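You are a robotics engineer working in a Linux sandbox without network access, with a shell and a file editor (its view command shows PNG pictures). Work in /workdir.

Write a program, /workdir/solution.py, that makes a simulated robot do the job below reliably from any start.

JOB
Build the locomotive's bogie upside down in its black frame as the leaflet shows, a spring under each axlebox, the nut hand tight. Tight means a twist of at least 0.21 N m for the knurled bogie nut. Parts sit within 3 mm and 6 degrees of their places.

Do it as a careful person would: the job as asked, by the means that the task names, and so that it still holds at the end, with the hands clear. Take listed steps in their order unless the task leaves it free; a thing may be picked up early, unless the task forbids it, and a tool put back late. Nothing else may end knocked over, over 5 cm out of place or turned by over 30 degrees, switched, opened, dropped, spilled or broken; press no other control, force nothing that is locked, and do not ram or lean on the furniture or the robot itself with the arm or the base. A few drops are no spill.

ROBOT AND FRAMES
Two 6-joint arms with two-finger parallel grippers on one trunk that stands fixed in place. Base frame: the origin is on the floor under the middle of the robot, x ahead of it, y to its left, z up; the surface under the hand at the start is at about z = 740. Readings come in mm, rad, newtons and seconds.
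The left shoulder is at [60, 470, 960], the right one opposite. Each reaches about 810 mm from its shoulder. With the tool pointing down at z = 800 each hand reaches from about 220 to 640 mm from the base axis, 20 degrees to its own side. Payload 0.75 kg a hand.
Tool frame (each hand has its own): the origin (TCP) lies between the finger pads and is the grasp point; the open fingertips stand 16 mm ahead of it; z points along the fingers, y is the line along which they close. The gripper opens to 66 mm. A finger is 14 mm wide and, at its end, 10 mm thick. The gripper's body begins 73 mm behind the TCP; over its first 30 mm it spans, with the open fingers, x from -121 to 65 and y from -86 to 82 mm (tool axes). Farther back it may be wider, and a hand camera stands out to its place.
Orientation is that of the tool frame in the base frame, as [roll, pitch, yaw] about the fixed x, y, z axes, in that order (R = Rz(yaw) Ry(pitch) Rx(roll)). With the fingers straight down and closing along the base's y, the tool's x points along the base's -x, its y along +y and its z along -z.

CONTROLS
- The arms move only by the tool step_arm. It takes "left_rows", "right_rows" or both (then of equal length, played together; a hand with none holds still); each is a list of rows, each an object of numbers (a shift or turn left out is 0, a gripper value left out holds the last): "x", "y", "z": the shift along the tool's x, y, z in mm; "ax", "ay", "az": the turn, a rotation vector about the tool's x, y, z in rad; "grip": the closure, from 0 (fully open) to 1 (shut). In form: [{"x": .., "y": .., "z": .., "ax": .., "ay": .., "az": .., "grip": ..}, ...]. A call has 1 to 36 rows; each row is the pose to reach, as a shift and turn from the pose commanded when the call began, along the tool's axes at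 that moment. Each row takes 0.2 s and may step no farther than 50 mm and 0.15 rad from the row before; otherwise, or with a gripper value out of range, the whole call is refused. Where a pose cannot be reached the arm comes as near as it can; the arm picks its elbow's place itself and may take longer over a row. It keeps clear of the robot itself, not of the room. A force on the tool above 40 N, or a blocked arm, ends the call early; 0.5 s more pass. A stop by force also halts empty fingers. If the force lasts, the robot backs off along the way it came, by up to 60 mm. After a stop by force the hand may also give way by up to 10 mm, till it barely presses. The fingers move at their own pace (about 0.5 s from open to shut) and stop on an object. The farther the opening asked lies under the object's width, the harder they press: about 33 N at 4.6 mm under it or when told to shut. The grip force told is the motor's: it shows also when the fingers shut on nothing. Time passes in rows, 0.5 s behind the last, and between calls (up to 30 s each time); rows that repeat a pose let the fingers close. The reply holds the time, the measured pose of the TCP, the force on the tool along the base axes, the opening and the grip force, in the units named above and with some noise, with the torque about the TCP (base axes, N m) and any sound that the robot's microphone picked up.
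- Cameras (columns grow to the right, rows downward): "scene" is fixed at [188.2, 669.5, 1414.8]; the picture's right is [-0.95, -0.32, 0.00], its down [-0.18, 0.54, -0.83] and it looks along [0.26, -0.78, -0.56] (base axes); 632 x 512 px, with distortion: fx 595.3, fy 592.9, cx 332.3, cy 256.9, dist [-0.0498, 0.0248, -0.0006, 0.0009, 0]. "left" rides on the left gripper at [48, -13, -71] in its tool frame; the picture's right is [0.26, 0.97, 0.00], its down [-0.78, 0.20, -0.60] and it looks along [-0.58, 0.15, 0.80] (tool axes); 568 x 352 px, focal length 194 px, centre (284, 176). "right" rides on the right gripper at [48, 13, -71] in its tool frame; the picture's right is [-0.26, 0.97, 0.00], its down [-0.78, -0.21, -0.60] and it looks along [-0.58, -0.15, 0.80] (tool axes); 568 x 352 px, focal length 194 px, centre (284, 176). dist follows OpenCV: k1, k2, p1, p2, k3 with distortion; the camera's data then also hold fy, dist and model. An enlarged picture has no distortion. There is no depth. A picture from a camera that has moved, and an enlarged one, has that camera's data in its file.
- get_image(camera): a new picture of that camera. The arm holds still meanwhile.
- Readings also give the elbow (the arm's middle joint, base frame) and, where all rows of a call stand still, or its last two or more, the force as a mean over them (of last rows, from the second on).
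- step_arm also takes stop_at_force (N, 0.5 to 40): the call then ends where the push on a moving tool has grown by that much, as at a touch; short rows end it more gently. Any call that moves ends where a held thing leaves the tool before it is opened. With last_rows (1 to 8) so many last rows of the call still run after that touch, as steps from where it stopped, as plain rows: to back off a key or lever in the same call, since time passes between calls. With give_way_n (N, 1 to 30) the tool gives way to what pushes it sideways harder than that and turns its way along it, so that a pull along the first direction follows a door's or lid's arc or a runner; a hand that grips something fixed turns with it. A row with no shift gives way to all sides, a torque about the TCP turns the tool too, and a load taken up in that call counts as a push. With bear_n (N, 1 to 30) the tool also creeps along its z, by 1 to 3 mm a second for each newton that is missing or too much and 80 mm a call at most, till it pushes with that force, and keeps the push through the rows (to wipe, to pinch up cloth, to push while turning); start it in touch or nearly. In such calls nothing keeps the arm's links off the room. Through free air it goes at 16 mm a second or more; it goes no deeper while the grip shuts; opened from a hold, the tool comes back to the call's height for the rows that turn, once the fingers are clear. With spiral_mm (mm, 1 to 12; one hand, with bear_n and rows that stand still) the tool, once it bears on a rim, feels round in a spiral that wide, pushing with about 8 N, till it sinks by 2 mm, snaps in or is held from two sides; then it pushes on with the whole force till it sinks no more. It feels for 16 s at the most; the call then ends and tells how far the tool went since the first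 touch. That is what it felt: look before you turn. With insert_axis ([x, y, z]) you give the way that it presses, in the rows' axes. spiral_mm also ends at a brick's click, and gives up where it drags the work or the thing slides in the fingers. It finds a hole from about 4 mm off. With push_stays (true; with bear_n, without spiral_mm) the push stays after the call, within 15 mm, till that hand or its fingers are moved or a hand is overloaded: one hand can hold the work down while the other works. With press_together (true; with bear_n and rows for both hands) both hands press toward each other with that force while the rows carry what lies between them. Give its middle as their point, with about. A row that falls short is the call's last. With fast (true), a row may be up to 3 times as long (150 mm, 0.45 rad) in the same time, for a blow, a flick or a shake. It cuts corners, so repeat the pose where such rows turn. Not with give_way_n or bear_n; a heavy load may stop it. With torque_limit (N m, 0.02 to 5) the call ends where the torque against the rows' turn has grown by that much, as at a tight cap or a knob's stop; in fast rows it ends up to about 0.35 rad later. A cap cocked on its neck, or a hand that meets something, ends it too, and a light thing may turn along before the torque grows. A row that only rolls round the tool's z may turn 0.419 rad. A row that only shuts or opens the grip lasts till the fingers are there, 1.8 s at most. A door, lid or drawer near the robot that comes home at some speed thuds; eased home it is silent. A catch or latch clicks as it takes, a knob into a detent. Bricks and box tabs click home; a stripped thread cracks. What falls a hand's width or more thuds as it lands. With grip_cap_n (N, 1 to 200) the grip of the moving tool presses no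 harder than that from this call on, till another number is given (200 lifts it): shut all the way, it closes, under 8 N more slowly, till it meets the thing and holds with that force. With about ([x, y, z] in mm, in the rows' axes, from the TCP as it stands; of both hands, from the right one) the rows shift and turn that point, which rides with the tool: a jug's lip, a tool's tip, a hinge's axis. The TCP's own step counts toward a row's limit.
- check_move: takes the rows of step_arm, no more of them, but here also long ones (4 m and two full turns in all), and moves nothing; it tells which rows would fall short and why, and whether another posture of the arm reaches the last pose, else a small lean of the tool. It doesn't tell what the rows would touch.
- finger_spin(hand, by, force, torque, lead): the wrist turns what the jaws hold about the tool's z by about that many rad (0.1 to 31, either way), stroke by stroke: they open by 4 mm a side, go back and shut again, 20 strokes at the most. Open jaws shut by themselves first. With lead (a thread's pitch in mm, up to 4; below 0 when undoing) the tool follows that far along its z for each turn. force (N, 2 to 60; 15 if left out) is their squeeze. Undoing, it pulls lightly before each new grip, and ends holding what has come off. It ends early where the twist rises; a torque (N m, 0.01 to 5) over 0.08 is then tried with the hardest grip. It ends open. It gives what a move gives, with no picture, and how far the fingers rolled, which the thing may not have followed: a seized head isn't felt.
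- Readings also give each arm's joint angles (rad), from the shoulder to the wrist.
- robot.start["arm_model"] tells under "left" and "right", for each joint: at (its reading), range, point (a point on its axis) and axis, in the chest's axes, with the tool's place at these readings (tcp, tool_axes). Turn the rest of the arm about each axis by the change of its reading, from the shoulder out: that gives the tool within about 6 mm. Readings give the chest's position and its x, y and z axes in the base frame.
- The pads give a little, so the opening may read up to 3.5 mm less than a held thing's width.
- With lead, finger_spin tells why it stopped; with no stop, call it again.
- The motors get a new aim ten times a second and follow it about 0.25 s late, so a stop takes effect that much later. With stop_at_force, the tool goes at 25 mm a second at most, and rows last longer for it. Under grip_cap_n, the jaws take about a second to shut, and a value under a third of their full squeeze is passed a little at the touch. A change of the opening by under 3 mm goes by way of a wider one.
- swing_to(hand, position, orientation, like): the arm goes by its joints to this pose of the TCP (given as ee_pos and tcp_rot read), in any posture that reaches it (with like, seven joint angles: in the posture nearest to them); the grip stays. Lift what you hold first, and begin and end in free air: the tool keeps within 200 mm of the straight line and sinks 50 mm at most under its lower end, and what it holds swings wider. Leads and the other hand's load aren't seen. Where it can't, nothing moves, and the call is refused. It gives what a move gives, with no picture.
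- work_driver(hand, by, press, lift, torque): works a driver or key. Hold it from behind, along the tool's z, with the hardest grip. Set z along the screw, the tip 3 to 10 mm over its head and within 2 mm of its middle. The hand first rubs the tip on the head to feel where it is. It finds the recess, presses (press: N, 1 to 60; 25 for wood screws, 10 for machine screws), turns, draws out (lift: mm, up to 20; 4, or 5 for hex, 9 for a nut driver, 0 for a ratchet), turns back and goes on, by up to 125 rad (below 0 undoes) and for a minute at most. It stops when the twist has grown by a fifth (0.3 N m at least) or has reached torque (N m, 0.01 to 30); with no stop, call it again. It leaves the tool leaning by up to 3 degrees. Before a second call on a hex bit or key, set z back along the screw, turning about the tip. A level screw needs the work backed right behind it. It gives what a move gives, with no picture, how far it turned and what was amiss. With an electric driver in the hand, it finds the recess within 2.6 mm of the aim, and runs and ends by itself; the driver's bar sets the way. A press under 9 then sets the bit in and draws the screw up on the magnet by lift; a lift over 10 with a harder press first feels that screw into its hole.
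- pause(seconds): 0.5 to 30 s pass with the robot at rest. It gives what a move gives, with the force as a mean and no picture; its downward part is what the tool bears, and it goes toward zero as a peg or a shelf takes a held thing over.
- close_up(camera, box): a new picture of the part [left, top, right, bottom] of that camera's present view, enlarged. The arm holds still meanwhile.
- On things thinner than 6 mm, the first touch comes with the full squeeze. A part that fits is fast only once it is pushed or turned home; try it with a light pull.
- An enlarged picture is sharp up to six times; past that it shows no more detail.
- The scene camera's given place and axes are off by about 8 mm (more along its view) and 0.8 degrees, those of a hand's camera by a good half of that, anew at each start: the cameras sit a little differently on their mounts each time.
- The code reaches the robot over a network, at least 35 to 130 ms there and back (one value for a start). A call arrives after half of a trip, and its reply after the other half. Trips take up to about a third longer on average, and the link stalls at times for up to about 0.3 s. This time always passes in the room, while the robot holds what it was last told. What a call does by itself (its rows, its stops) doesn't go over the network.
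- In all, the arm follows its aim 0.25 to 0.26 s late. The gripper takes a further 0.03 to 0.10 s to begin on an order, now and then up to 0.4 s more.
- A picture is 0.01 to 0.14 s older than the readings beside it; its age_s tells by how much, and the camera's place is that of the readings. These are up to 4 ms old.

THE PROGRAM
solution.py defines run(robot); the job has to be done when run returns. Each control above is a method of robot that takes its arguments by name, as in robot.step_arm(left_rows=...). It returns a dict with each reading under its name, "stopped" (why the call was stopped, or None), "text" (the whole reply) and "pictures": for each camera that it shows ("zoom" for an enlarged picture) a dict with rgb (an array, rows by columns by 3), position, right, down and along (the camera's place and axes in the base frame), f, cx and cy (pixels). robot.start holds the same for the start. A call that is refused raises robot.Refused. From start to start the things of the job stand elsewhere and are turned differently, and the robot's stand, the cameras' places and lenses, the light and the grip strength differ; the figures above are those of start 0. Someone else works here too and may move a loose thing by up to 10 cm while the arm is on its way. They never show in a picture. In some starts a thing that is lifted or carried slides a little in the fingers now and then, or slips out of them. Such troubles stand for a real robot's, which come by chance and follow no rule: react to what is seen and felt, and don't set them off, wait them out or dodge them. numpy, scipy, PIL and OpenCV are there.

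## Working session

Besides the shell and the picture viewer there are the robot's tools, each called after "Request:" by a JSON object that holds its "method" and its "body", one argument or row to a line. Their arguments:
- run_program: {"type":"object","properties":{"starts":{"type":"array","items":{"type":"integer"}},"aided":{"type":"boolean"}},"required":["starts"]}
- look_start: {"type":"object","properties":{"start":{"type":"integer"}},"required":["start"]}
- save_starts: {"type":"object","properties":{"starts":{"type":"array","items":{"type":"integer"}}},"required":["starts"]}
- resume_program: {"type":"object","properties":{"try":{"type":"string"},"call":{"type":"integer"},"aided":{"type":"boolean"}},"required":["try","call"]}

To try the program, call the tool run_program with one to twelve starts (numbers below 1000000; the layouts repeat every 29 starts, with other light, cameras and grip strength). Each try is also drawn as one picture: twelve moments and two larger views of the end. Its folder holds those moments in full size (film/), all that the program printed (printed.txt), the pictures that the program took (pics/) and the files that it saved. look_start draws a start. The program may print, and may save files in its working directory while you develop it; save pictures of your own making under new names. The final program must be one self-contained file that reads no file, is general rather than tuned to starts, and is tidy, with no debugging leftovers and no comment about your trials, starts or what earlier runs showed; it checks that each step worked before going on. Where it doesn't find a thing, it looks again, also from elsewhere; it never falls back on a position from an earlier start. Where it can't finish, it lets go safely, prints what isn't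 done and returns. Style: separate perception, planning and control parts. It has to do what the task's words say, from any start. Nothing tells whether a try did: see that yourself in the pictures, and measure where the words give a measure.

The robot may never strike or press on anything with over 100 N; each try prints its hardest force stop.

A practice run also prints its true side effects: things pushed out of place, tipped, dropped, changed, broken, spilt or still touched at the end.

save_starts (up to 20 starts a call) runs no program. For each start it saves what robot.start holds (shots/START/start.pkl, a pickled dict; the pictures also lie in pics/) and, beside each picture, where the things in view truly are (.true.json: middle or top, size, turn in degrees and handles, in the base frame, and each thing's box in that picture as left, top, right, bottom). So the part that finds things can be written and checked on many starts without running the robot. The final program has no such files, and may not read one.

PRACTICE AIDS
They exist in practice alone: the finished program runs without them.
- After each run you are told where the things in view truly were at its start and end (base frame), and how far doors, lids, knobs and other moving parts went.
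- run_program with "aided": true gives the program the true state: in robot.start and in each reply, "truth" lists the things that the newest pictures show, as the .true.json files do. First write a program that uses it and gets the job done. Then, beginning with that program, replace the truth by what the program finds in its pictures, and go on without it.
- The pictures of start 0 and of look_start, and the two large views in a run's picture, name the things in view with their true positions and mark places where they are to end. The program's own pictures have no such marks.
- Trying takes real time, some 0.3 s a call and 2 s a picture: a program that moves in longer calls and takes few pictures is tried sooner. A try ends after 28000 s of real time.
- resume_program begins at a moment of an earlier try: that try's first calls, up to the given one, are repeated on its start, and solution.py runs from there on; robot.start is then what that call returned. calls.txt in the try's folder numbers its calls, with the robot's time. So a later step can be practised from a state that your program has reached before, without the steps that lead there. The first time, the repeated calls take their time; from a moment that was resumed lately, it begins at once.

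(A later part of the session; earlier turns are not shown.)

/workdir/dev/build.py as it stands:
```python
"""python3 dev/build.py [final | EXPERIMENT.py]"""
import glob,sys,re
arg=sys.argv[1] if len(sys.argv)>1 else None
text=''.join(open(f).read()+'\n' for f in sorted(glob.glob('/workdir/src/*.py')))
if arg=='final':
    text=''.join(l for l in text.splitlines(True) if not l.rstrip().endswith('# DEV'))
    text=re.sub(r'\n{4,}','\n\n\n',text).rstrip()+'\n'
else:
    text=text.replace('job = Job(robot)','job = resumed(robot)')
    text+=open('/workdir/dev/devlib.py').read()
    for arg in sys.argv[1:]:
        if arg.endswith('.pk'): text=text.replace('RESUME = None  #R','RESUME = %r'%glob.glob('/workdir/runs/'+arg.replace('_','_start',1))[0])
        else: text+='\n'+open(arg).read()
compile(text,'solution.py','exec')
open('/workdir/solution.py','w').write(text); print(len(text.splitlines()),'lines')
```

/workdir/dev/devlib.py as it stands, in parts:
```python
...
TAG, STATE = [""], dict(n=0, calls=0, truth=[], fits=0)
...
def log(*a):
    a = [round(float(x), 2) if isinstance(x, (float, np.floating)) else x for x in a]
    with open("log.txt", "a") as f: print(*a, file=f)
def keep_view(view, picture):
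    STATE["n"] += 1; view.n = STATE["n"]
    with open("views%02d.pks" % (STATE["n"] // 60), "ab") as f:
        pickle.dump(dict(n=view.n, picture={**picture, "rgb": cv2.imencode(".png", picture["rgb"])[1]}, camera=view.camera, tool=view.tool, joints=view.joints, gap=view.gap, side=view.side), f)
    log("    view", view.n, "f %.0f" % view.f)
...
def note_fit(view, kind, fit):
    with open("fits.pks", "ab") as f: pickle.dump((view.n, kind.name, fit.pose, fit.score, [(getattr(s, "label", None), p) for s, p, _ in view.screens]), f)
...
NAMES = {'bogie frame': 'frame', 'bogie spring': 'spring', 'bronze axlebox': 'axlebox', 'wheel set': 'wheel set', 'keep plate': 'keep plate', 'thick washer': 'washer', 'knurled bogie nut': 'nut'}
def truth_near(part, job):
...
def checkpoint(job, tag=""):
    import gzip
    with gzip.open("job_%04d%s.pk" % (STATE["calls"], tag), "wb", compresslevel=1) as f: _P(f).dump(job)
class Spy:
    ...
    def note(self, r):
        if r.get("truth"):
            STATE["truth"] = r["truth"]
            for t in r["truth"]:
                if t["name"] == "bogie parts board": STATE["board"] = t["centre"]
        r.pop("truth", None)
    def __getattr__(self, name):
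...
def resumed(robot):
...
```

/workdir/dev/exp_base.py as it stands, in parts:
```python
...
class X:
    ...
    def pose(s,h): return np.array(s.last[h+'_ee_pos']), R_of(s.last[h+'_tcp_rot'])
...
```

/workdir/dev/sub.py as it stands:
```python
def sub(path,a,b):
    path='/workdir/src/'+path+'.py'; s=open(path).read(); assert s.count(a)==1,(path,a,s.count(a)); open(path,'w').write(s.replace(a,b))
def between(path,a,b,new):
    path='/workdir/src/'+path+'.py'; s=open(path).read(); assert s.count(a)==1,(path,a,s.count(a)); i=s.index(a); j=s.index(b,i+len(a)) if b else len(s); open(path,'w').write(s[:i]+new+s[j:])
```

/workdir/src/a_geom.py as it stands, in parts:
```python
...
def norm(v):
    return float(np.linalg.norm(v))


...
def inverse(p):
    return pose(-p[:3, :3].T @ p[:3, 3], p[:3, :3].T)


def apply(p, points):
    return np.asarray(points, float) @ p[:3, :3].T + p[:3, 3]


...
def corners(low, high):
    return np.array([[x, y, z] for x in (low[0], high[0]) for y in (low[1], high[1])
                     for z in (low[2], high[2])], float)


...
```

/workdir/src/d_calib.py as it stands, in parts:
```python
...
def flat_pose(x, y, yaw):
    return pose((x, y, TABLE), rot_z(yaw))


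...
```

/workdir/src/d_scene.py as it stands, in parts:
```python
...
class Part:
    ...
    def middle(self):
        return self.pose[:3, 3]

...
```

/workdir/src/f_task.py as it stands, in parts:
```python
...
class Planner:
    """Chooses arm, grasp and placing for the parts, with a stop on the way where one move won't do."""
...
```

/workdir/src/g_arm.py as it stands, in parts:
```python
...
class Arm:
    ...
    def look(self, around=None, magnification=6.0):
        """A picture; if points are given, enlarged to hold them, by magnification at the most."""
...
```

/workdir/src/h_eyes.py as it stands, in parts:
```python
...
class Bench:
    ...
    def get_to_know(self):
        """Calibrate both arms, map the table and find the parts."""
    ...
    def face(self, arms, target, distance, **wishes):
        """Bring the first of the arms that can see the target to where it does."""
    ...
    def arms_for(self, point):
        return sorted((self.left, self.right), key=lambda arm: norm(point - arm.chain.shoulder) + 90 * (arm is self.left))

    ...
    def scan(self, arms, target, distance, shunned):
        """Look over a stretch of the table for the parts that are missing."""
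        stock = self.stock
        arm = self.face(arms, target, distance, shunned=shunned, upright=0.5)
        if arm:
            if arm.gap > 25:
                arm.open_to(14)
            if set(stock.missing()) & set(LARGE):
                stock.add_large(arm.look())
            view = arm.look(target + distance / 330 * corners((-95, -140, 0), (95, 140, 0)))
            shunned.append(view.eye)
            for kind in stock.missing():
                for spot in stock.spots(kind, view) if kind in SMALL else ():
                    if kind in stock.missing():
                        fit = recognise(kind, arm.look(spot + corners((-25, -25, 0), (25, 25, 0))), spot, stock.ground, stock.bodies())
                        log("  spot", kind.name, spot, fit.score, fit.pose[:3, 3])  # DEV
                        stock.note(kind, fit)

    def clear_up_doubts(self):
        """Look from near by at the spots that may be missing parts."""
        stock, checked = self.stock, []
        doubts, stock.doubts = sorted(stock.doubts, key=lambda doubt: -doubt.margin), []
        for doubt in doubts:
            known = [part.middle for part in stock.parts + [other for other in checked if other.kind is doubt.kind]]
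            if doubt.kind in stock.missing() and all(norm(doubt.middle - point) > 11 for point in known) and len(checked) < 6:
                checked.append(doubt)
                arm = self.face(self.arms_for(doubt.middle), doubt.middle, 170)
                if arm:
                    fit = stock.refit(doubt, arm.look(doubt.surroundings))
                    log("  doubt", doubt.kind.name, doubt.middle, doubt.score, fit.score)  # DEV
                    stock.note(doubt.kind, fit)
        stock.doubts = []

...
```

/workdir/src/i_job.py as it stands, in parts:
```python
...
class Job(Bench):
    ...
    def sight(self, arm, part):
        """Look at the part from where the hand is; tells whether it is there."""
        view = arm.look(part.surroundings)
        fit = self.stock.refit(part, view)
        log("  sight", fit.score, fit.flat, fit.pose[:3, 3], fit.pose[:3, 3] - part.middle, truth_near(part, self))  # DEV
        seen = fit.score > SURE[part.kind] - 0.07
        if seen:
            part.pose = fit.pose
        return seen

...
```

View /tmp/a.png

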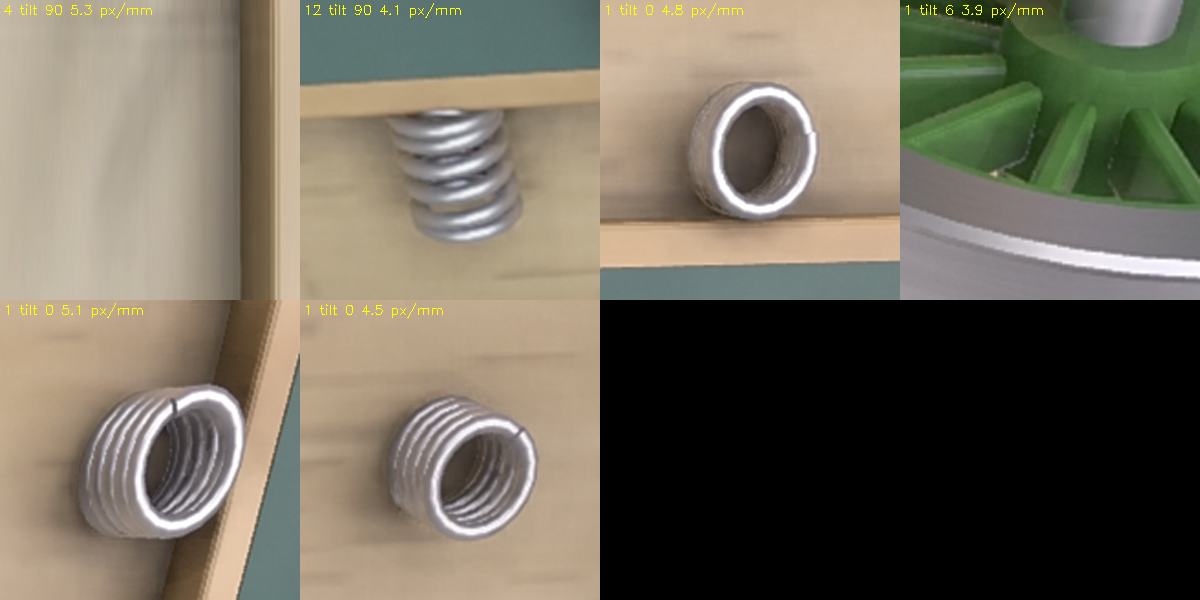

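```bash
cd /workdir; cat > /tmp/ed.py <<'EOF'
exec(open('dev/sub.py').read())
sub('h_eyes','''                        log("  spot", kind.name, spot, fit.score, fit.pose[:3, 3])  # DEV
''','''                        log("  spot", kind.name, spot, fit.score, fit.pose[:3, 3])  # DEV
                        note_fit(STATE["view"], kind, fit)  # DEV
''')
sub('h_eyes','''                    log("  doubt", doubt.kind.name, doubt.middle, doubt.score, fit.score)  # DEV
''','''                    log("  doubt", doubt.kind.name, doubt.middle, doubt.score, fit.score)  # DEV
                    note_fit(STATE["view"], doubt.kind, fit)  # DEV
''')
sub('i_job','''fit.pose[:3, 3] - part.middle, truth_near(part, self))  # DEV
''','''fit.pose[:3, 3] - part.middle, truth_near(part, self))  # DEV
        note_fit(view, part.kind, fit)  # DEV
''')
s=open('dev/devlib.py').read()
s=s.replace('view.n = STATE["n"]\n','view.n = STATE["n"]; STATE["view"] = view\n')
s=s.replace('''            STATE["truth"] = r["truth"]
''','''            STATE["truth"] = r["truth"]
            for t in r["truth"]:
                if t["name"] in NAMES or "parts board" in t["name"]: STATE.setdefault("all", {})[t["name"], tuple(np.round(np.array(t["centre"]) / 3))] = t
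''')
open('dev/devlib.py','w').write(s)
EOF
python3 /tmp/ed.py
cat > dev/e_spring.py <<'EOF'
def run(robot):
    job = resumed(robot)
    job.get_to_know()
    st = job.stock
    job.planner = Planner(st, job.left, job.right)
    checkpoint(job)
    M = st.ground.board @ inverse(flat_pose(*STATE["board"][:2], 0))
    T = [dict(t, p=apply(M, t["centre"])) for t in STATE["all"].values()]
    seen = []
    for t in T:
        if t["name"] == "bogie spring" and t["tilt"] > 45:
            eyes = []
            for d in (170, 170, 170, 330, 330):
                arm = job.face(job.arms_for(t["p"]), t["p"], d, shunned=eyes)
                if arm:
                    v = arm.look(t["p"] + corners((-25, -25, 0), (25, 25, 0))); eyes.append(v.eye); seen.append((v.n, t))
    pickle.dump((T, seen), open("truth.pk", "wb"))
    for t in T:
        if t["name"] in NAMES:
            d = [(norm(p.middle[:2] - t["p"][:2]), p.score) for p in st.parts if p.kind.name == NAMES[t["name"]]]
            if not d or min(d)[0] > 4: print("off", t["name"], t["centre"], t["tilt"], d and np.round(min(d), 2))
EOF
python3 dev/build.py dev/e_spring.py
```

```text
2691 lines
```

Request:
{"method": "run_program", "body": {
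  "starts": [0,2,4,8,11,12,14,5,9],
  "aided": true
}}

```text
start 0: the program ran to its end; ended at 366 s after 179 calls; force stops 0; side effects: none; picture: runs/047_start0/film.png
truly, at the start (base frame, mm): bogie frame middle [499.0, -334.0, 779.0], turned -14.0 degrees; bogie spring middle [357.0, 21.0, 757.0], turned 173.0 degrees; bronze axlebox middle [377.0, 73.0, 761.0], turned -30.0 degrees; bogie spring middle [283.0, 34.0, 746.0], turned -90.0 degrees; bronze axlebox middle [509.0, -159.0, 751.0], turned 3.0 degrees; bogie spring middle [385.0, 112.0, 757.0], turned -91.0 degrees; bronze axlebox middle [587.0, 23.0, 751.0], turned -115.0 degrees; bogie spring middle [283.0, 67.0, 746.0], turned -90.0 degrees; bronze axlebox middle [413.0, 204.0, 761.0], turned 25.0 degrees; wheel set middle [515.0, 220.0, 783.0], turned 138.0 degrees; wheel set middle [495.0, 64.0, 791.0], turned -90.0 degrees; keep plate middle [475.0, -50.0, 764.0], turned 0.0 degrees; thick washer middle [337.0, -45.0, 760.0], turned -90.0 degrees; knurled bogie nut middle [322.0, -259.0, 749.0], turned 37.0 degrees; bogie parts board middle [437.0, 44.0, 766.0], turned -90.0 degrees; whistle disc middle [459.0, 343.0, 758.0], turned -90.0 degrees
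truly, at the end (base frame, mm): bogie frame middle [499.0, -334.0, 779.0], turned -14.0 degrees; bogie spring middle [357.0, 21.0, 757.0], turned 173.0 degrees; bronze axlebox middle [377.0, 73.0, 761.0], turned -30.0 degrees; bogie spring middle [283.0, 34.0, 746.0], turned -90.0 degrees; bronze axlebox middle [509.0, -159.0, 751.0], turned 3.0 degrees; bogie spring middle [385.0, 112.0, 757.0], turned -91.0 degrees; bronze axlebox middle [587.0, 23.0, 751.0], turned -115.0 degrees; bogie spring middle [283.0, 67.0, 746.0], turned -90.0 degrees; bronze axlebox middle [413.0, 204.0, 761.0], turned 25.0 degrees; wheel set middle [515.0, 220.0, 783.0], turned 138.0 degrees; wheel set middle [495.0, 64.0, 791.0], turned -90.0 degrees; keep plate middle [475.0, -50.0, 764.0], turned 0.0 degrees; thick washer middle [337.0, -45.0, 760.0], turned -90.0 degrees; knurled bogie nut middle [322.0, -259.0, 749.0], turned 37.0 degrees; bogie parts board middle [437.0, 44.0, 766.0], turned -90.0 degrees; green t-shirt middle [457.0, -609.0, 773.0]
off bogie spring [283.0, 34.0, 746.0] 90 [75.45  0.77]
off bogie spring [283.0, 67.0, 746.0] 90 [87.7   0.77]
off wheel set [515.0, 220.0, 783.0] 11 [4.73 0.61]

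start 2: the program ran to its end; ended at 191 s after 93 calls; force stops 0; side effects: none; picture: runs/047_start2/film.png
truly, at the start (base frame, mm): bogie frame middle [512.0, -227.0, 779.0], turned 10.0 degrees; bogie spring middle [343.0, -9.0, 747.0], turned -158.0 degrees; bronze axlebox middle [400.0, 175.0, 761.0], turned 74.0 degrees; bogie spring middle [341.0, 114.0, 747.0], turned 149.0 degrees; bronze axlebox middle [642.0, 153.0, 751.0], turned 94.0 degrees; bogie spring middle [345.0, 199.0, 746.0], turned 90.0 degrees; bronze axlebox middle [427.0, 104.0, 761.0], turned -15.0 degrees; bogie spring middle [323.0, -105.0, 747.0], turned 114.0 degrees; bronze axlebox middle [317.0, 238.0, 751.0], turned -118.0 degrees; wheel set middle [545.0, 169.0, 791.0], turned -90.0 degrees; wheel set middle [545.0, 64.0, 791.0], turned -90.0 degrees; keep plate middle [525.0, -50.0, 764.0], turned 0.0 degrees; thick washer middle [387.0, -45.0, 760.0], turned -90.0 degrees; knurled bogie nut middle [479.0, -128.0, 759.0], turned 7.0 degrees; bogie parts board middle [487.0, 45.0, 766.0], turned -90.0 degrees; whistle disc middle [509.0, 343.0, 758.0], turned -90.0 degrees
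truly, at the end (base frame, mm): bogie frame middle [512.0, -227.0, 779.0], turned 10.0 degrees; bogie spring middle [343.0, -9.0, 747.0], turned -158.0 degrees; bronze axlebox middle [400.0, 175.0, 761.0], turned 74.0 degrees; bogie spring middle [341.0, 114.0, 747.0], turned 149.0 degrees; bronze axlebox middle [642.0, 153.0, 751.0], turned 94.0 degrees; bogie spring middle [345.0, 199.0, 746.0], turned 90.0 degrees; bronze axlebox middle [427.0, 104.0, 761.0], turned -15.0 degrees; bogie spring middle [323.0, -105.0, 747.0], turned 114.0 degrees; bronze axlebox middle [317.0, 238.0, 751.0], turned -118.0 degrees; wheel set middle [545.0, 169.0, 791.0], turned -90.0 degrees; wheel set middle [545.0, 64.0, 791.0], turned -90.0 degrees; keep plate middle [525.0, -50.0, 764.0], turned 0.0 degrees; thick washer middle [387.0, -45.0, 760.0], turned -90.0 degrees; knurled bogie nut middle [479.0, -128.0, 759.0], turned 7.0 degrees; whistle disc middle [509.0, 343.0, 758.0], turned -90.0 degrees; bogie parts board middle [487.0, 45.0, 766.0], turned -90.0 degrees
off bogie spring [343.0, -9.0, 747.0] 0 [98.15  0.87]
off wheel set [545.0, 64.0, 791.0] 8 [11.48  0.67]

start 4: the program ran to its end; ended at 215 s after 106 calls; force stops 0; side effects: none; picture: runs/047_start4/film.png
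truly, at the start (base frame, mm): bogie frame middle [405.0, -324.0, 779.0], turned -48.0 degrees; bogie spring middle [524.0, 31.0, 757.0], turned -3.0 degrees; bronze axlebox middle [392.0, 154.0, 761.0], turned -180.0 degrees; bogie spring middle [477.0, -148.0, 746.0], turned -174.0 degrees; bronze axlebox middle [580.0, 215.0, 758.0], turned -167.0 degrees; bogie spring middle [594.0, 134.0, 747.0], turned -140.0 degrees; bronze axlebox middle [293.0, 90.0, 757.0], turned -176.0 degrees; bronze axlebox middle [414.0, -143.0, 758.0], turned 87.0 degrees; wheel set middle [476.0, 268.0, 779.0], turned 94.0 degrees; wheel set middle [435.0, 113.0, 789.0], turned -90.0 degrees; keep plate middle [475.0, -50.0, 764.0], turned 0.0 degrees; thick washer middle [337.0, -45.0, 760.0], turned -90.0 degrees; knurled bogie nut middle [334.0, -171.0, 749.0], turned -26.0 degrees; bogie parts board middle [437.0, 45.0, 766.0], turned -90.0 degrees; whistle disc middle [459.0, 343.0, 758.0], turned -90.0 degrees; whistle bowl middle [527.0, 346.0, 799.0], turned -90.0 degrees
truly, at the end (base frame, mm): bogie frame middle [405.0, -324.0, 779.0], turned -48.0 degrees; bogie spring middle [524.0, 31.0, 757.0], turned -3.0 degrees; bronze axlebox middle [392.0, 154.0, 761.0], turned -180.0 degrees; bogie spring middle [477.0, -148.0, 746.0], turned -174.0 degrees; bronze axlebox middle [580.0, 215.0, 758.0], turned -167.0 degrees; bogie spring middle [594.0, 134.0, 747.0], turned -140.0 degrees; bronze axlebox middle [293.0, 90.0, 757.0], turned -176.0 degrees; bogie spring middle [537.0, -115.0, 757.0], turned 84.0 degrees; bronze axlebox middle [414.0, -143.0, 758.0], turned 87.0 degrees; wheel set middle [476.0, 268.0, 779.0], turned 94.0 degrees; wheel set middle [435.0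, 113.0, 789.0], turned -90.0 degrees; keep plate middle [475.0, -50.0, 764.0], turned 0.0 degrees; thick washer middle [337.0, -45.0, 760.0], turned -90.0 degrees; knurled bogie nut middle [334.0, -171.0, 749.0], turned -26.0 degrees; valve bonnet middle [463.0, 465.0, 768.0], turned -90.0 degrees; bogie leaflet middle [728.0, -184.0, 873.0], turned -82.0 degrees
off bogie spring [477.0, -148.0, 746.0] 90 [68.66  0.74]
off wheel set [476.0, 268.0, 779.0] 66 [17.71  0.63]

start 8: the program ran to its end; ended at 243 s after 129 calls; force stops 0; side effects: none; picture: runs/047_start8/film.png
truly, at the start (base frame, mm): bogie frame middle [515.0, -371.0, 779.0], turned 162.0 degrees; bogie spring middle [373.0, 241.0, 746.0], turned 179.0 degrees; bronze axlebox middle [380.0, 153.0, 761.0], turned 41.0 degrees; bogie spring middle [337.0, 274.0, 747.0], turned -26.0 degrees; bronze axlebox middle [541.0, 256.0, 751.0], turned 171.0 degrees; bogie spring middle [597.0, -130.0, 757.0], turned 136.0 degrees; bronze axlebox middle [329.0, -45.0, 751.0], turned -69.0 degrees; bogie spring middle [501.0, -147.0, 747.0], turned -94.0 degrees; bronze axlebox middle [325.0, 63.0, 751.0], turned -130.0 degrees; wheel set middle [545.0, 170.0, 791.0], turned -90.0 degrees; wheel set middle [545.0, 65.0, 791.0], turned -90.0 degrees; keep plate middle [525.0, -50.0, 764.0], turned 0.0 degrees; thick washer middle [387.0, -45.0, 760.0], turned -90.0 degrees; knurled bogie nut middle [580.0, -267.0, 749.0], turned 175.0 degrees; bogie parts board middle [487.0, 45.0, 766.0], turned -90.0 degrees
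truly, at the end (base frame, mm): bogie frame middle [515.0, -371.0, 779.0], turned 162.0 degrees; bogie spring middle [373.0, 241.0, 746.0], turned 179.0 degrees; bronze axlebox middle [380.0, 153.0, 761.0], turned 41.0 degrees; bogie spring middle [337.0, 274.0, 747.0], turned -26.0 degrees; bronze axlebox middle [541.0, 256.0, 751.0], turned 171.0 degrees; bogie spring middle [597.0, -130.0, 757.0], turned 136.0 degrees; bronze axlebox middle [329.0, -45.0, 751.0], turned -69.0 degrees; bogie spring middle [501.0, -147.0, 747.0], turned -94.0 degrees; bronze axlebox middle [325.0, 63.0, 751.0], turned -130.0 degrees; wheel set middle [545.0, 170.0, 791.0], turned -90.0 degrees; wheel set middle [545.0, 65.0, 791.0], turned -90.0 degrees; keep plate middle [525.0, -50.0, 764.0], turned 0.0 degrees; thick washer middle [387.0, -45.0, 760.0], turned -90.0 degrees; knurled bogie nut middle [580.0, -267.0, 749.0], turned 175.0 degrees; whistle disc middle [509.0, 343.0, 758.0], turned -90.0 degrees; green t-shirt middle [507.0, -609.0, 773.0]
off bogie frame [515.0, -371.0, 779.0] 0 [4.41 0.65]
off bogie spring [373.0, 241.0, 746.0] 90 [49.76  0.87]
off wheel set [545.0, 65.0, 791.0] 8 [10.65  0.63]

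start 11: the program ran to its end; ended at 219 s after 107 calls; force stops 0; side effects: none; picture: runs/047_start11/film.png
truly, at the start (base frame, mm): bogie frame middle [499.0, -284.0, 779.0], turned -64.0 degrees; bogie spring middle [451.0, 18.0, 757.0], turned -113.0 degrees; bronze axlebox middle [429.0, 121.0, 761.0], turned -167.0 degrees; bogie spring middle [334.0, 264.0, 747.0], turned 124.0 degrees; bronze axlebox middle [320.0, -148.0, 751.0], turned 134.0 degrees; bogie spring middle [344.0, -110.0, 746.0], turned -90.0 degrees; bronze axlebox middle [331.0, 11.0, 751.0], turned 116.0 degrees; bogie spring middle [374.0, 40.0, 757.0], turned -100.0 degrees; bronze axlebox middle [494.0, 240.0, 756.0], turned 108.0 degrees; wheel set middle [545.0, 169.0, 791.0], turned -90.0 degrees; wheel set middle [545.0, 64.0, 791.0], turned -90.0 degrees; keep plate middle [525.0, -50.0, 764.0], turned 0.0 degrees; thick washer middle [387.0, -45.0, 760.0], turned -90.0 degrees; knurled bogie nut middle [356.0, -233.0, 749.0], turned -120.0 degrees; bogie parts board middle [487.0, 45.0, 766.0], turned -90.0 degrees; whistle bowl middle [577.0, 345.0, 799.0], turned -90.0 degrees
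truly, at the end (base frame, mm): bogie frame middle [499.0, -284.0, 779.0], turned -64.0 degrees; bogie spring middle [451.0, 18.0, 757.0], turned -113.0 degrees; bronze axlebox middle [429.0, 121.0, 761.0], turned -167.0 degrees; bronze axlebox middle [320.0, -148.0, 751.0], turned 134.0 degrees; bogie spring middle [344.0, -110.0, 746.0], turned -90.0 degrees; bronze axlebox middle [331.0, 11.0, 751.0], turned 116.0 degrees; bogie spring middle [374.0, 40.0, 757.0], turned -100.0 degrees; bronze axlebox middle [494.0, 240.0, 756.0], turned 108.0 degrees; wheel set middle [545.0, 169.0, 791.0], turned -90.0 degrees; wheel set middle [545.0, 64.0, 791.0], turned -90.0 degrees; keep plate middle [525.0, -50.0, 764.0], turned 0.0 degrees; thick washer middle [387.0, -45.0, 760.0], turned -90.0 degrees; knurled bogie nut middle [356.0, -233.0, 749.0], turned -120.0 degrees; bogie parts board middle [487.0, 45.0, 766.0], turned -90.0 degrees; whistle disc middle [509.0, 343.0, 758.0], turned -90.0 degrees; whistle parts board middle [549.0, 515.0, 753.0], turned -90.0 degrees
off bogie spring [344.0, -110.0, 746.0] 90 [153.32   0.81]
off wheel set [545.0, 64.0, 791.0] 8 [15.7   0.61]

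start 12: the program ran to its end; ended at 330 s after 159 calls; force stops 0; side effects: none; picture: runs/047_start12/film.png
truly, at the start (base frame, mm): bogie frame middle [425.0, -239.0, 779.0], turned 25.0 degrees; bogie spring middle [268.0, 105.0, 747.0], turned -71.0 degrees; bronze axlebox middle [451.0, 201.0, 761.0], turned -10.0 degrees; bogie spring middle [380.0, 71.0, 757.0], turned 169.0 degrees; bronze axlebox middle [588.0, 16.0, 751.0], turned -98.0 degrees; bogie spring middle [362.0, -126.0, 757.0], turned -61.0 degrees; bronze axlebox middle [405.0, -128.0, 761.0], turned -17.0 degrees; bogie spring middle [579.0, -110.0, 746.0], turned 90.0 degrees; bronze axlebox middle [318.0, 138.0, 761.0], turned 171.0 degrees; wheel set middle [641.0, 319.0, 779.0], turned -118.0 degrees; wheel set middle [495.0, 64.0, 791.0], turned -90.0 degrees; keep plate middle [475.0, -50.0, 764.0], turned 0.0 degrees; thick washer middle [337.0, -45.0, 760.0], turned -90.0 degrees; knurled bogie nut middle [491.0, -152.0, 754.0], turned -180.0 degrees; bogie parts board middle [437.0, 45.0, 766.0], turned -90.0 degrees; whistle disc middle [459.0, 343.0, 758.0], turned -90.0 degrees
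truly, at the end (base frame, mm): bogie frame middle [425.0, -239.0, 779.0], turned 25.0 degrees; bogie spring middle [268.0, 105.0, 747.0], turned -71.0 degrees; bronze axlebox middle [451.0, 201.0, 761.0], turned -10.0 degrees; bogie spring middle [380.0, 71.0, 757.0], turned 169.0 degrees; bronze axlebox middle [588.0, 16.0, 751.0], turned -98.0 degrees; bogie spring middle [362.0, -126.0, 757.0], turned -61.0 degrees; bronze axlebox middle [405.0, -128.0, 761.0], turned -17.0 degrees; bogie spring middle [579.0, -110.0, 746.0], turned 90.0 degrees; bronze axlebox middle [318.0, 138.0, 761.0], turned 171.0 degrees; wheel set middle [641.0, 319.0, 779.0], turned -118.0 degrees; wheel set middle [495.0, 64.0, 791.0], turned -90.0 degrees; keep plate middle [475.0, -50.0, 764.0], turned 0.0 degrees; thick washer middle [337.0, -45.0, 760.0], turned -90.0 degrees; knurled bogie nut middle [491.0, -152.0, 754.0], turned -180.0 degrees; bogie leaflet middle [717.0, -131.0, 873.0], turned -90.0 degrees; valve bonnet middle [463.0, 465.0, 768.0], turned -90.0 degrees
off bogie spring [579.0, -110.0, 746.0] 90 [217.25   0.8 ]
off wheel set [495.0, 64.0, 791.0] 11 [8.33 0.59]

start 14: the program ran to its end; ended at 273 s after 132 calls; force stops 0; side effects: none; picture: runs/047_start14/film.png
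truly, at the start (base frame, mm): bogie frame middle [417.0, -207.0, 779.0], turned 8.0 degrees; bronze axlebox middle [389.0, 210.0, 761.0], turned 83.0 degrees; bogie spring middle [344.0, 137.0, 746.0], turned -90.0 degrees; bronze axlebox middle [569.0, -189.0, 751.0], turned 171.0 degrees; bogie spring middle [389.0, 112.0, 757.0], turned -86.0 degrees; bronze axlebox middle [334.0, -25.0, 751.0], turned -15.0 degrees; bogie spring middle [562.0, 232.0, 747.0], turned 103.0 degrees; bronze axlebox middle [336.0, 236.0, 751.0], turned -81.0 degrees; wheel set middle [545.0, 169.0, 791.0], turned -90.0 degrees; wheel set middle [545.0, 64.0, 791.0], turned -90.0 degrees; keep plate middle [525.0, -50.0, 764.0], turned 0.0 degrees; thick washer middle [387.0, -45.0, 760.0], turned -90.0 degrees; knurled bogie nut middle [327.0, 66.0, 749.0], turned -65.0 degrees; bogie parts board middle [487.0, 45.0, 766.0], turned -90.0 degrees
truly, at the end (base frame, mm): bogie frame middle [417.0, -207.0, 779.0], turned 8.0 degrees; bogie spring middle [631.0, 85.0, 746.0], turned 87.0 degrees; bronze axlebox middle [389.0, 210.0, 761.0], turned 83.0 degrees; bogie spring middle [344.0, 137.0, 746.0], turned -90.0 degrees; bronze axlebox middle [569.0, -189.0, 751.0], turned 171.0 degrees; bogie spring middle [389.0, 112.0, 757.0], turned -86.0 degrees; bronze axlebox middle [334.0, -25.0, 751.0], turned -15.0 degrees; bogie spring middle [562.0, 232.0, 747.0], turned 103.0 degrees; bronze axlebox middle [336.0, 236.0, 751.0], turned -81.0 degrees; wheel set middle [545.0, 169.0, 791.0], turned -90.0 degrees; wheel set middle [545.0, 64.0, 791.0], turned -90.0 degrees; keep plate middle [525.0, -50.0, 764.0], turned 0.0 degrees; thick washer middle [387.0, -45.0, 760.0],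 turned -90.0 degrees; knurled bogie nut middle [327.0, 66.0, 749.0], turned -65.0 degrees; bogie parts board middle [487.0, 45.0, 766.0], turned -90.0 degrees; whistle bowl middle [577.0, 345.0, 799.0], turned -90.0 degrees
off wheel set [545.0, 169.0, 791.0] 8 [8.75 0.66]
off wheel set [545.0, 64.0, 791.0] 8 [14.65  0.68]
off bogie spring [631.0, 85.0, 746.0] 90 [10.54  0.71]

start 5: the program ran to its end; ended at 152 s after 75 calls; force stops 0; side effects: none; picture: runs/047_start5/film.png
truly, at the start (base frame, mm): bogie frame middle [458.0, -433.0, 779.0], turned 80.0 degrees; bogie spring middle [376.0, 39.0, 757.0], turned 127.0 degrees; bronze axlebox middle [321.0, 106.0, 761.0], turned -166.0 degrees; bogie spring middle [278.0, -268.0, 747.0], turned 121.0 degrees; bronze axlebox middle [315.0, 45.0, 761.0], turned 21.0 degrees; bogie spring middle [368.0, 105.0, 757.0], turned 139.0 degrees; bronze axlebox middle [519.0, -252.0, 751.0], turned 8.0 degrees; bogie spring middle [394.0, -209.0, 757.0], turned -110.0 degrees; bronze axlebox middle [399.0, -12.0, 761.0], turned 27.0 degrees; wheel set middle [547.0, 140.0, 779.0], turned 73.0 degrees; wheel set middle [495.0, -36.0, 791.0], turned -90.0 degrees; keep plate middle [475.0, -150.0, 764.0], turned 0.0 degrees; thick washer middle [337.0, -145.0, 760.0], turned -90.0 degrees; knurled bogie nut middle [312.0, -334.0, 749.0], turned -101.0 degrees; bogie parts board middle [437.0, -55.0, 766.0], turned -90.0 degrees; whistle disc middle [459.0, 243.0, 758.0], turned -90.0 degrees
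truly, at the end (base frame, mm): bogie frame middle [458.0, -433.0, 779.0], turned 80.0 degrees; bogie spring middle [376.0, 39.0, 757.0], turned 127.0 degrees; bronze axlebox middle [321.0, 106.0, 761.0], turned -166.0 degrees; bogie spring middle [278.0, -268.0, 747.0], turned 121.0 degrees; bronze axlebox middle [315.0, 45.0, 761.0], turned 21.0 degrees; bogie spring middle [368.0, 105.0, 757.0], turned 139.0 degrees; bronze axlebox middle [519.0, -252.0, 751.0], turned 8.0 degrees; bogie spring middle [394.0, -209.0, 757.0], turned -110.0 degrees; bronze axlebox middle [399.0, -12.0, 761.0], turned 27.0 degrees; wheel set middle [547.0, 140.0, 779.0], turned 73.0 degrees; wheel set middle [495.0, -36.0, 791.0], turned -90.0 degrees; keep plate middle [475.0, -150.0, 764.0], turned 0.0 degrees; thick washer middle [337.0, -145.0, 760.0], turned -90.0 degrees; knurled bogie nut middle [312.0, -334.0, 749.0], turned -101.0 degrees; whistle disc middle [459.0, 243.0, 758.0], turned -90.0 degrees; whistle bowl middle [527.0, 245.0, 799.0], turned -90.0 degrees

start 9: the program ran to its end; ended at 157 s after 82 calls; force stops 0; side effects: none; picture: runs/047_start9/film.png
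truly, at the start (base frame, mm): bogie frame middle [573.0, -409.0, 779.0], turned -179.0 degrees; bogie spring middle [504.0, 120.0, 757.0], turned -46.0 degrees; bronze axlebox middle [375.0, 82.0, 749.0], turned 57.0 degrees; bogie spring middle [391.0, -97.0, 747.0], turned 127.0 degrees; bronze axlebox middle [555.0, 81.0, 761.0], turned 28.0 degrees; bogie spring middle [378.0, -197.0, 747.0], turned 166.0 degrees; bronze axlebox middle [475.0, -284.0, 751.0], turned -67.0 degrees; bogie spring middle [493.0, -229.0, 747.0], turned 95.0 degrees; bronze axlebox middle [381.0, -155.0, 751.0], turned 109.0 degrees; wheel set middle [631.0, 209.0, 779.0], turned -100.0 degrees; wheel set middle [595.0, 15.0, 791.0], turned -90.0 degrees; keep plate middle [575.0, -100.0, 764.0], turned 0.0 degrees; thick washer middle [437.0, -95.0, 760.0], turned -90.0 degrees; knurled bogie nut middle [476.0, 28.0, 759.0], turned 52.0 degrees; bogie parts board middle [537.0, -5.0, 766.0], turned -90.0 degrees; whistle disc middle [559.0, 293.0, 758.0], turned -90.0 degrees
truly, at the end (base frame, mm): bogie frame middle [573.0, -409.0, 779.0], turned -179.0 degrees; bogie spring middle [504.0, 120.0, 757.0], turned -46.0 degrees; bronze axlebox middle [375.0, 82.0, 749.0], turned 57.0 degrees; bogie spring middle [391.0, -97.0, 747.0], turned 127.0 degrees; bronze axlebox middle [555.0, 81.0, 761.0], turned 28.0 degrees; bogie spring middle [378.0, -197.0, 747.0], turned 166.0 degrees; bronze axlebox middle [475.0, -284.0, 751.0], turned -67.0 degrees; bogie spring middle [493.0, -229.0, 747.0], turned 95.0 degrees; bronze axlebox middle [381.0, -155.0, 751.0], turned 109.0 degrees; wheel set middle [631.0, 209.0, 779.0], turned -100.0 degrees; wheel set middle [595.0, 15.0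, 791.0], turned -90.0 degrees; keep plate middle [575.0, -100.0, 764.0], turned 0.0 degrees; thick washer middle [437.0, -95.0, 760.0], turned -90.0 degrees; knurled bogie nut middle [476.0, 28.0, 759.0], turned 52.0 degrees; whistle bowl middle [627.0, 295.0, 799.0], turned -90.0 degrees; whistle disc middle [559.0, 293.0, 758.0], turned -90.0 degrees
```

```bash
cd /workdir && ls && wc -l src/*.py && ls runs | tail -30
```

```text
dev
pics
runs
shots
solution.py
src
start0
   236 src/a_geom.py
   188 src/b_shapes.py
   204 src/c_vision.py
   101 src/d_calib.py
   289 src/d_scene.py
   143 src/d_stock.py
   104 src/e_kin.py
   174 src/f_room.py
   350 src/f_task.py
   228 src/g_arm.py
   221 src/h_eyes.py
   341 src/i_job.py
  2579 total
037_start10
038_start10
039_start10
040_start10
041_start10
042_start10
043_start0
043_start1
043_start3
043_start4
043_start6
043_start7
044_start1
044_start12
044_start6
045_start1
045_start12
045_start6
046_start1
046_start12
046_start6
047_start0
047_start11
047_start12
047_start14
047_start2
047_start4
047_start5
047_start8
047_start9
```

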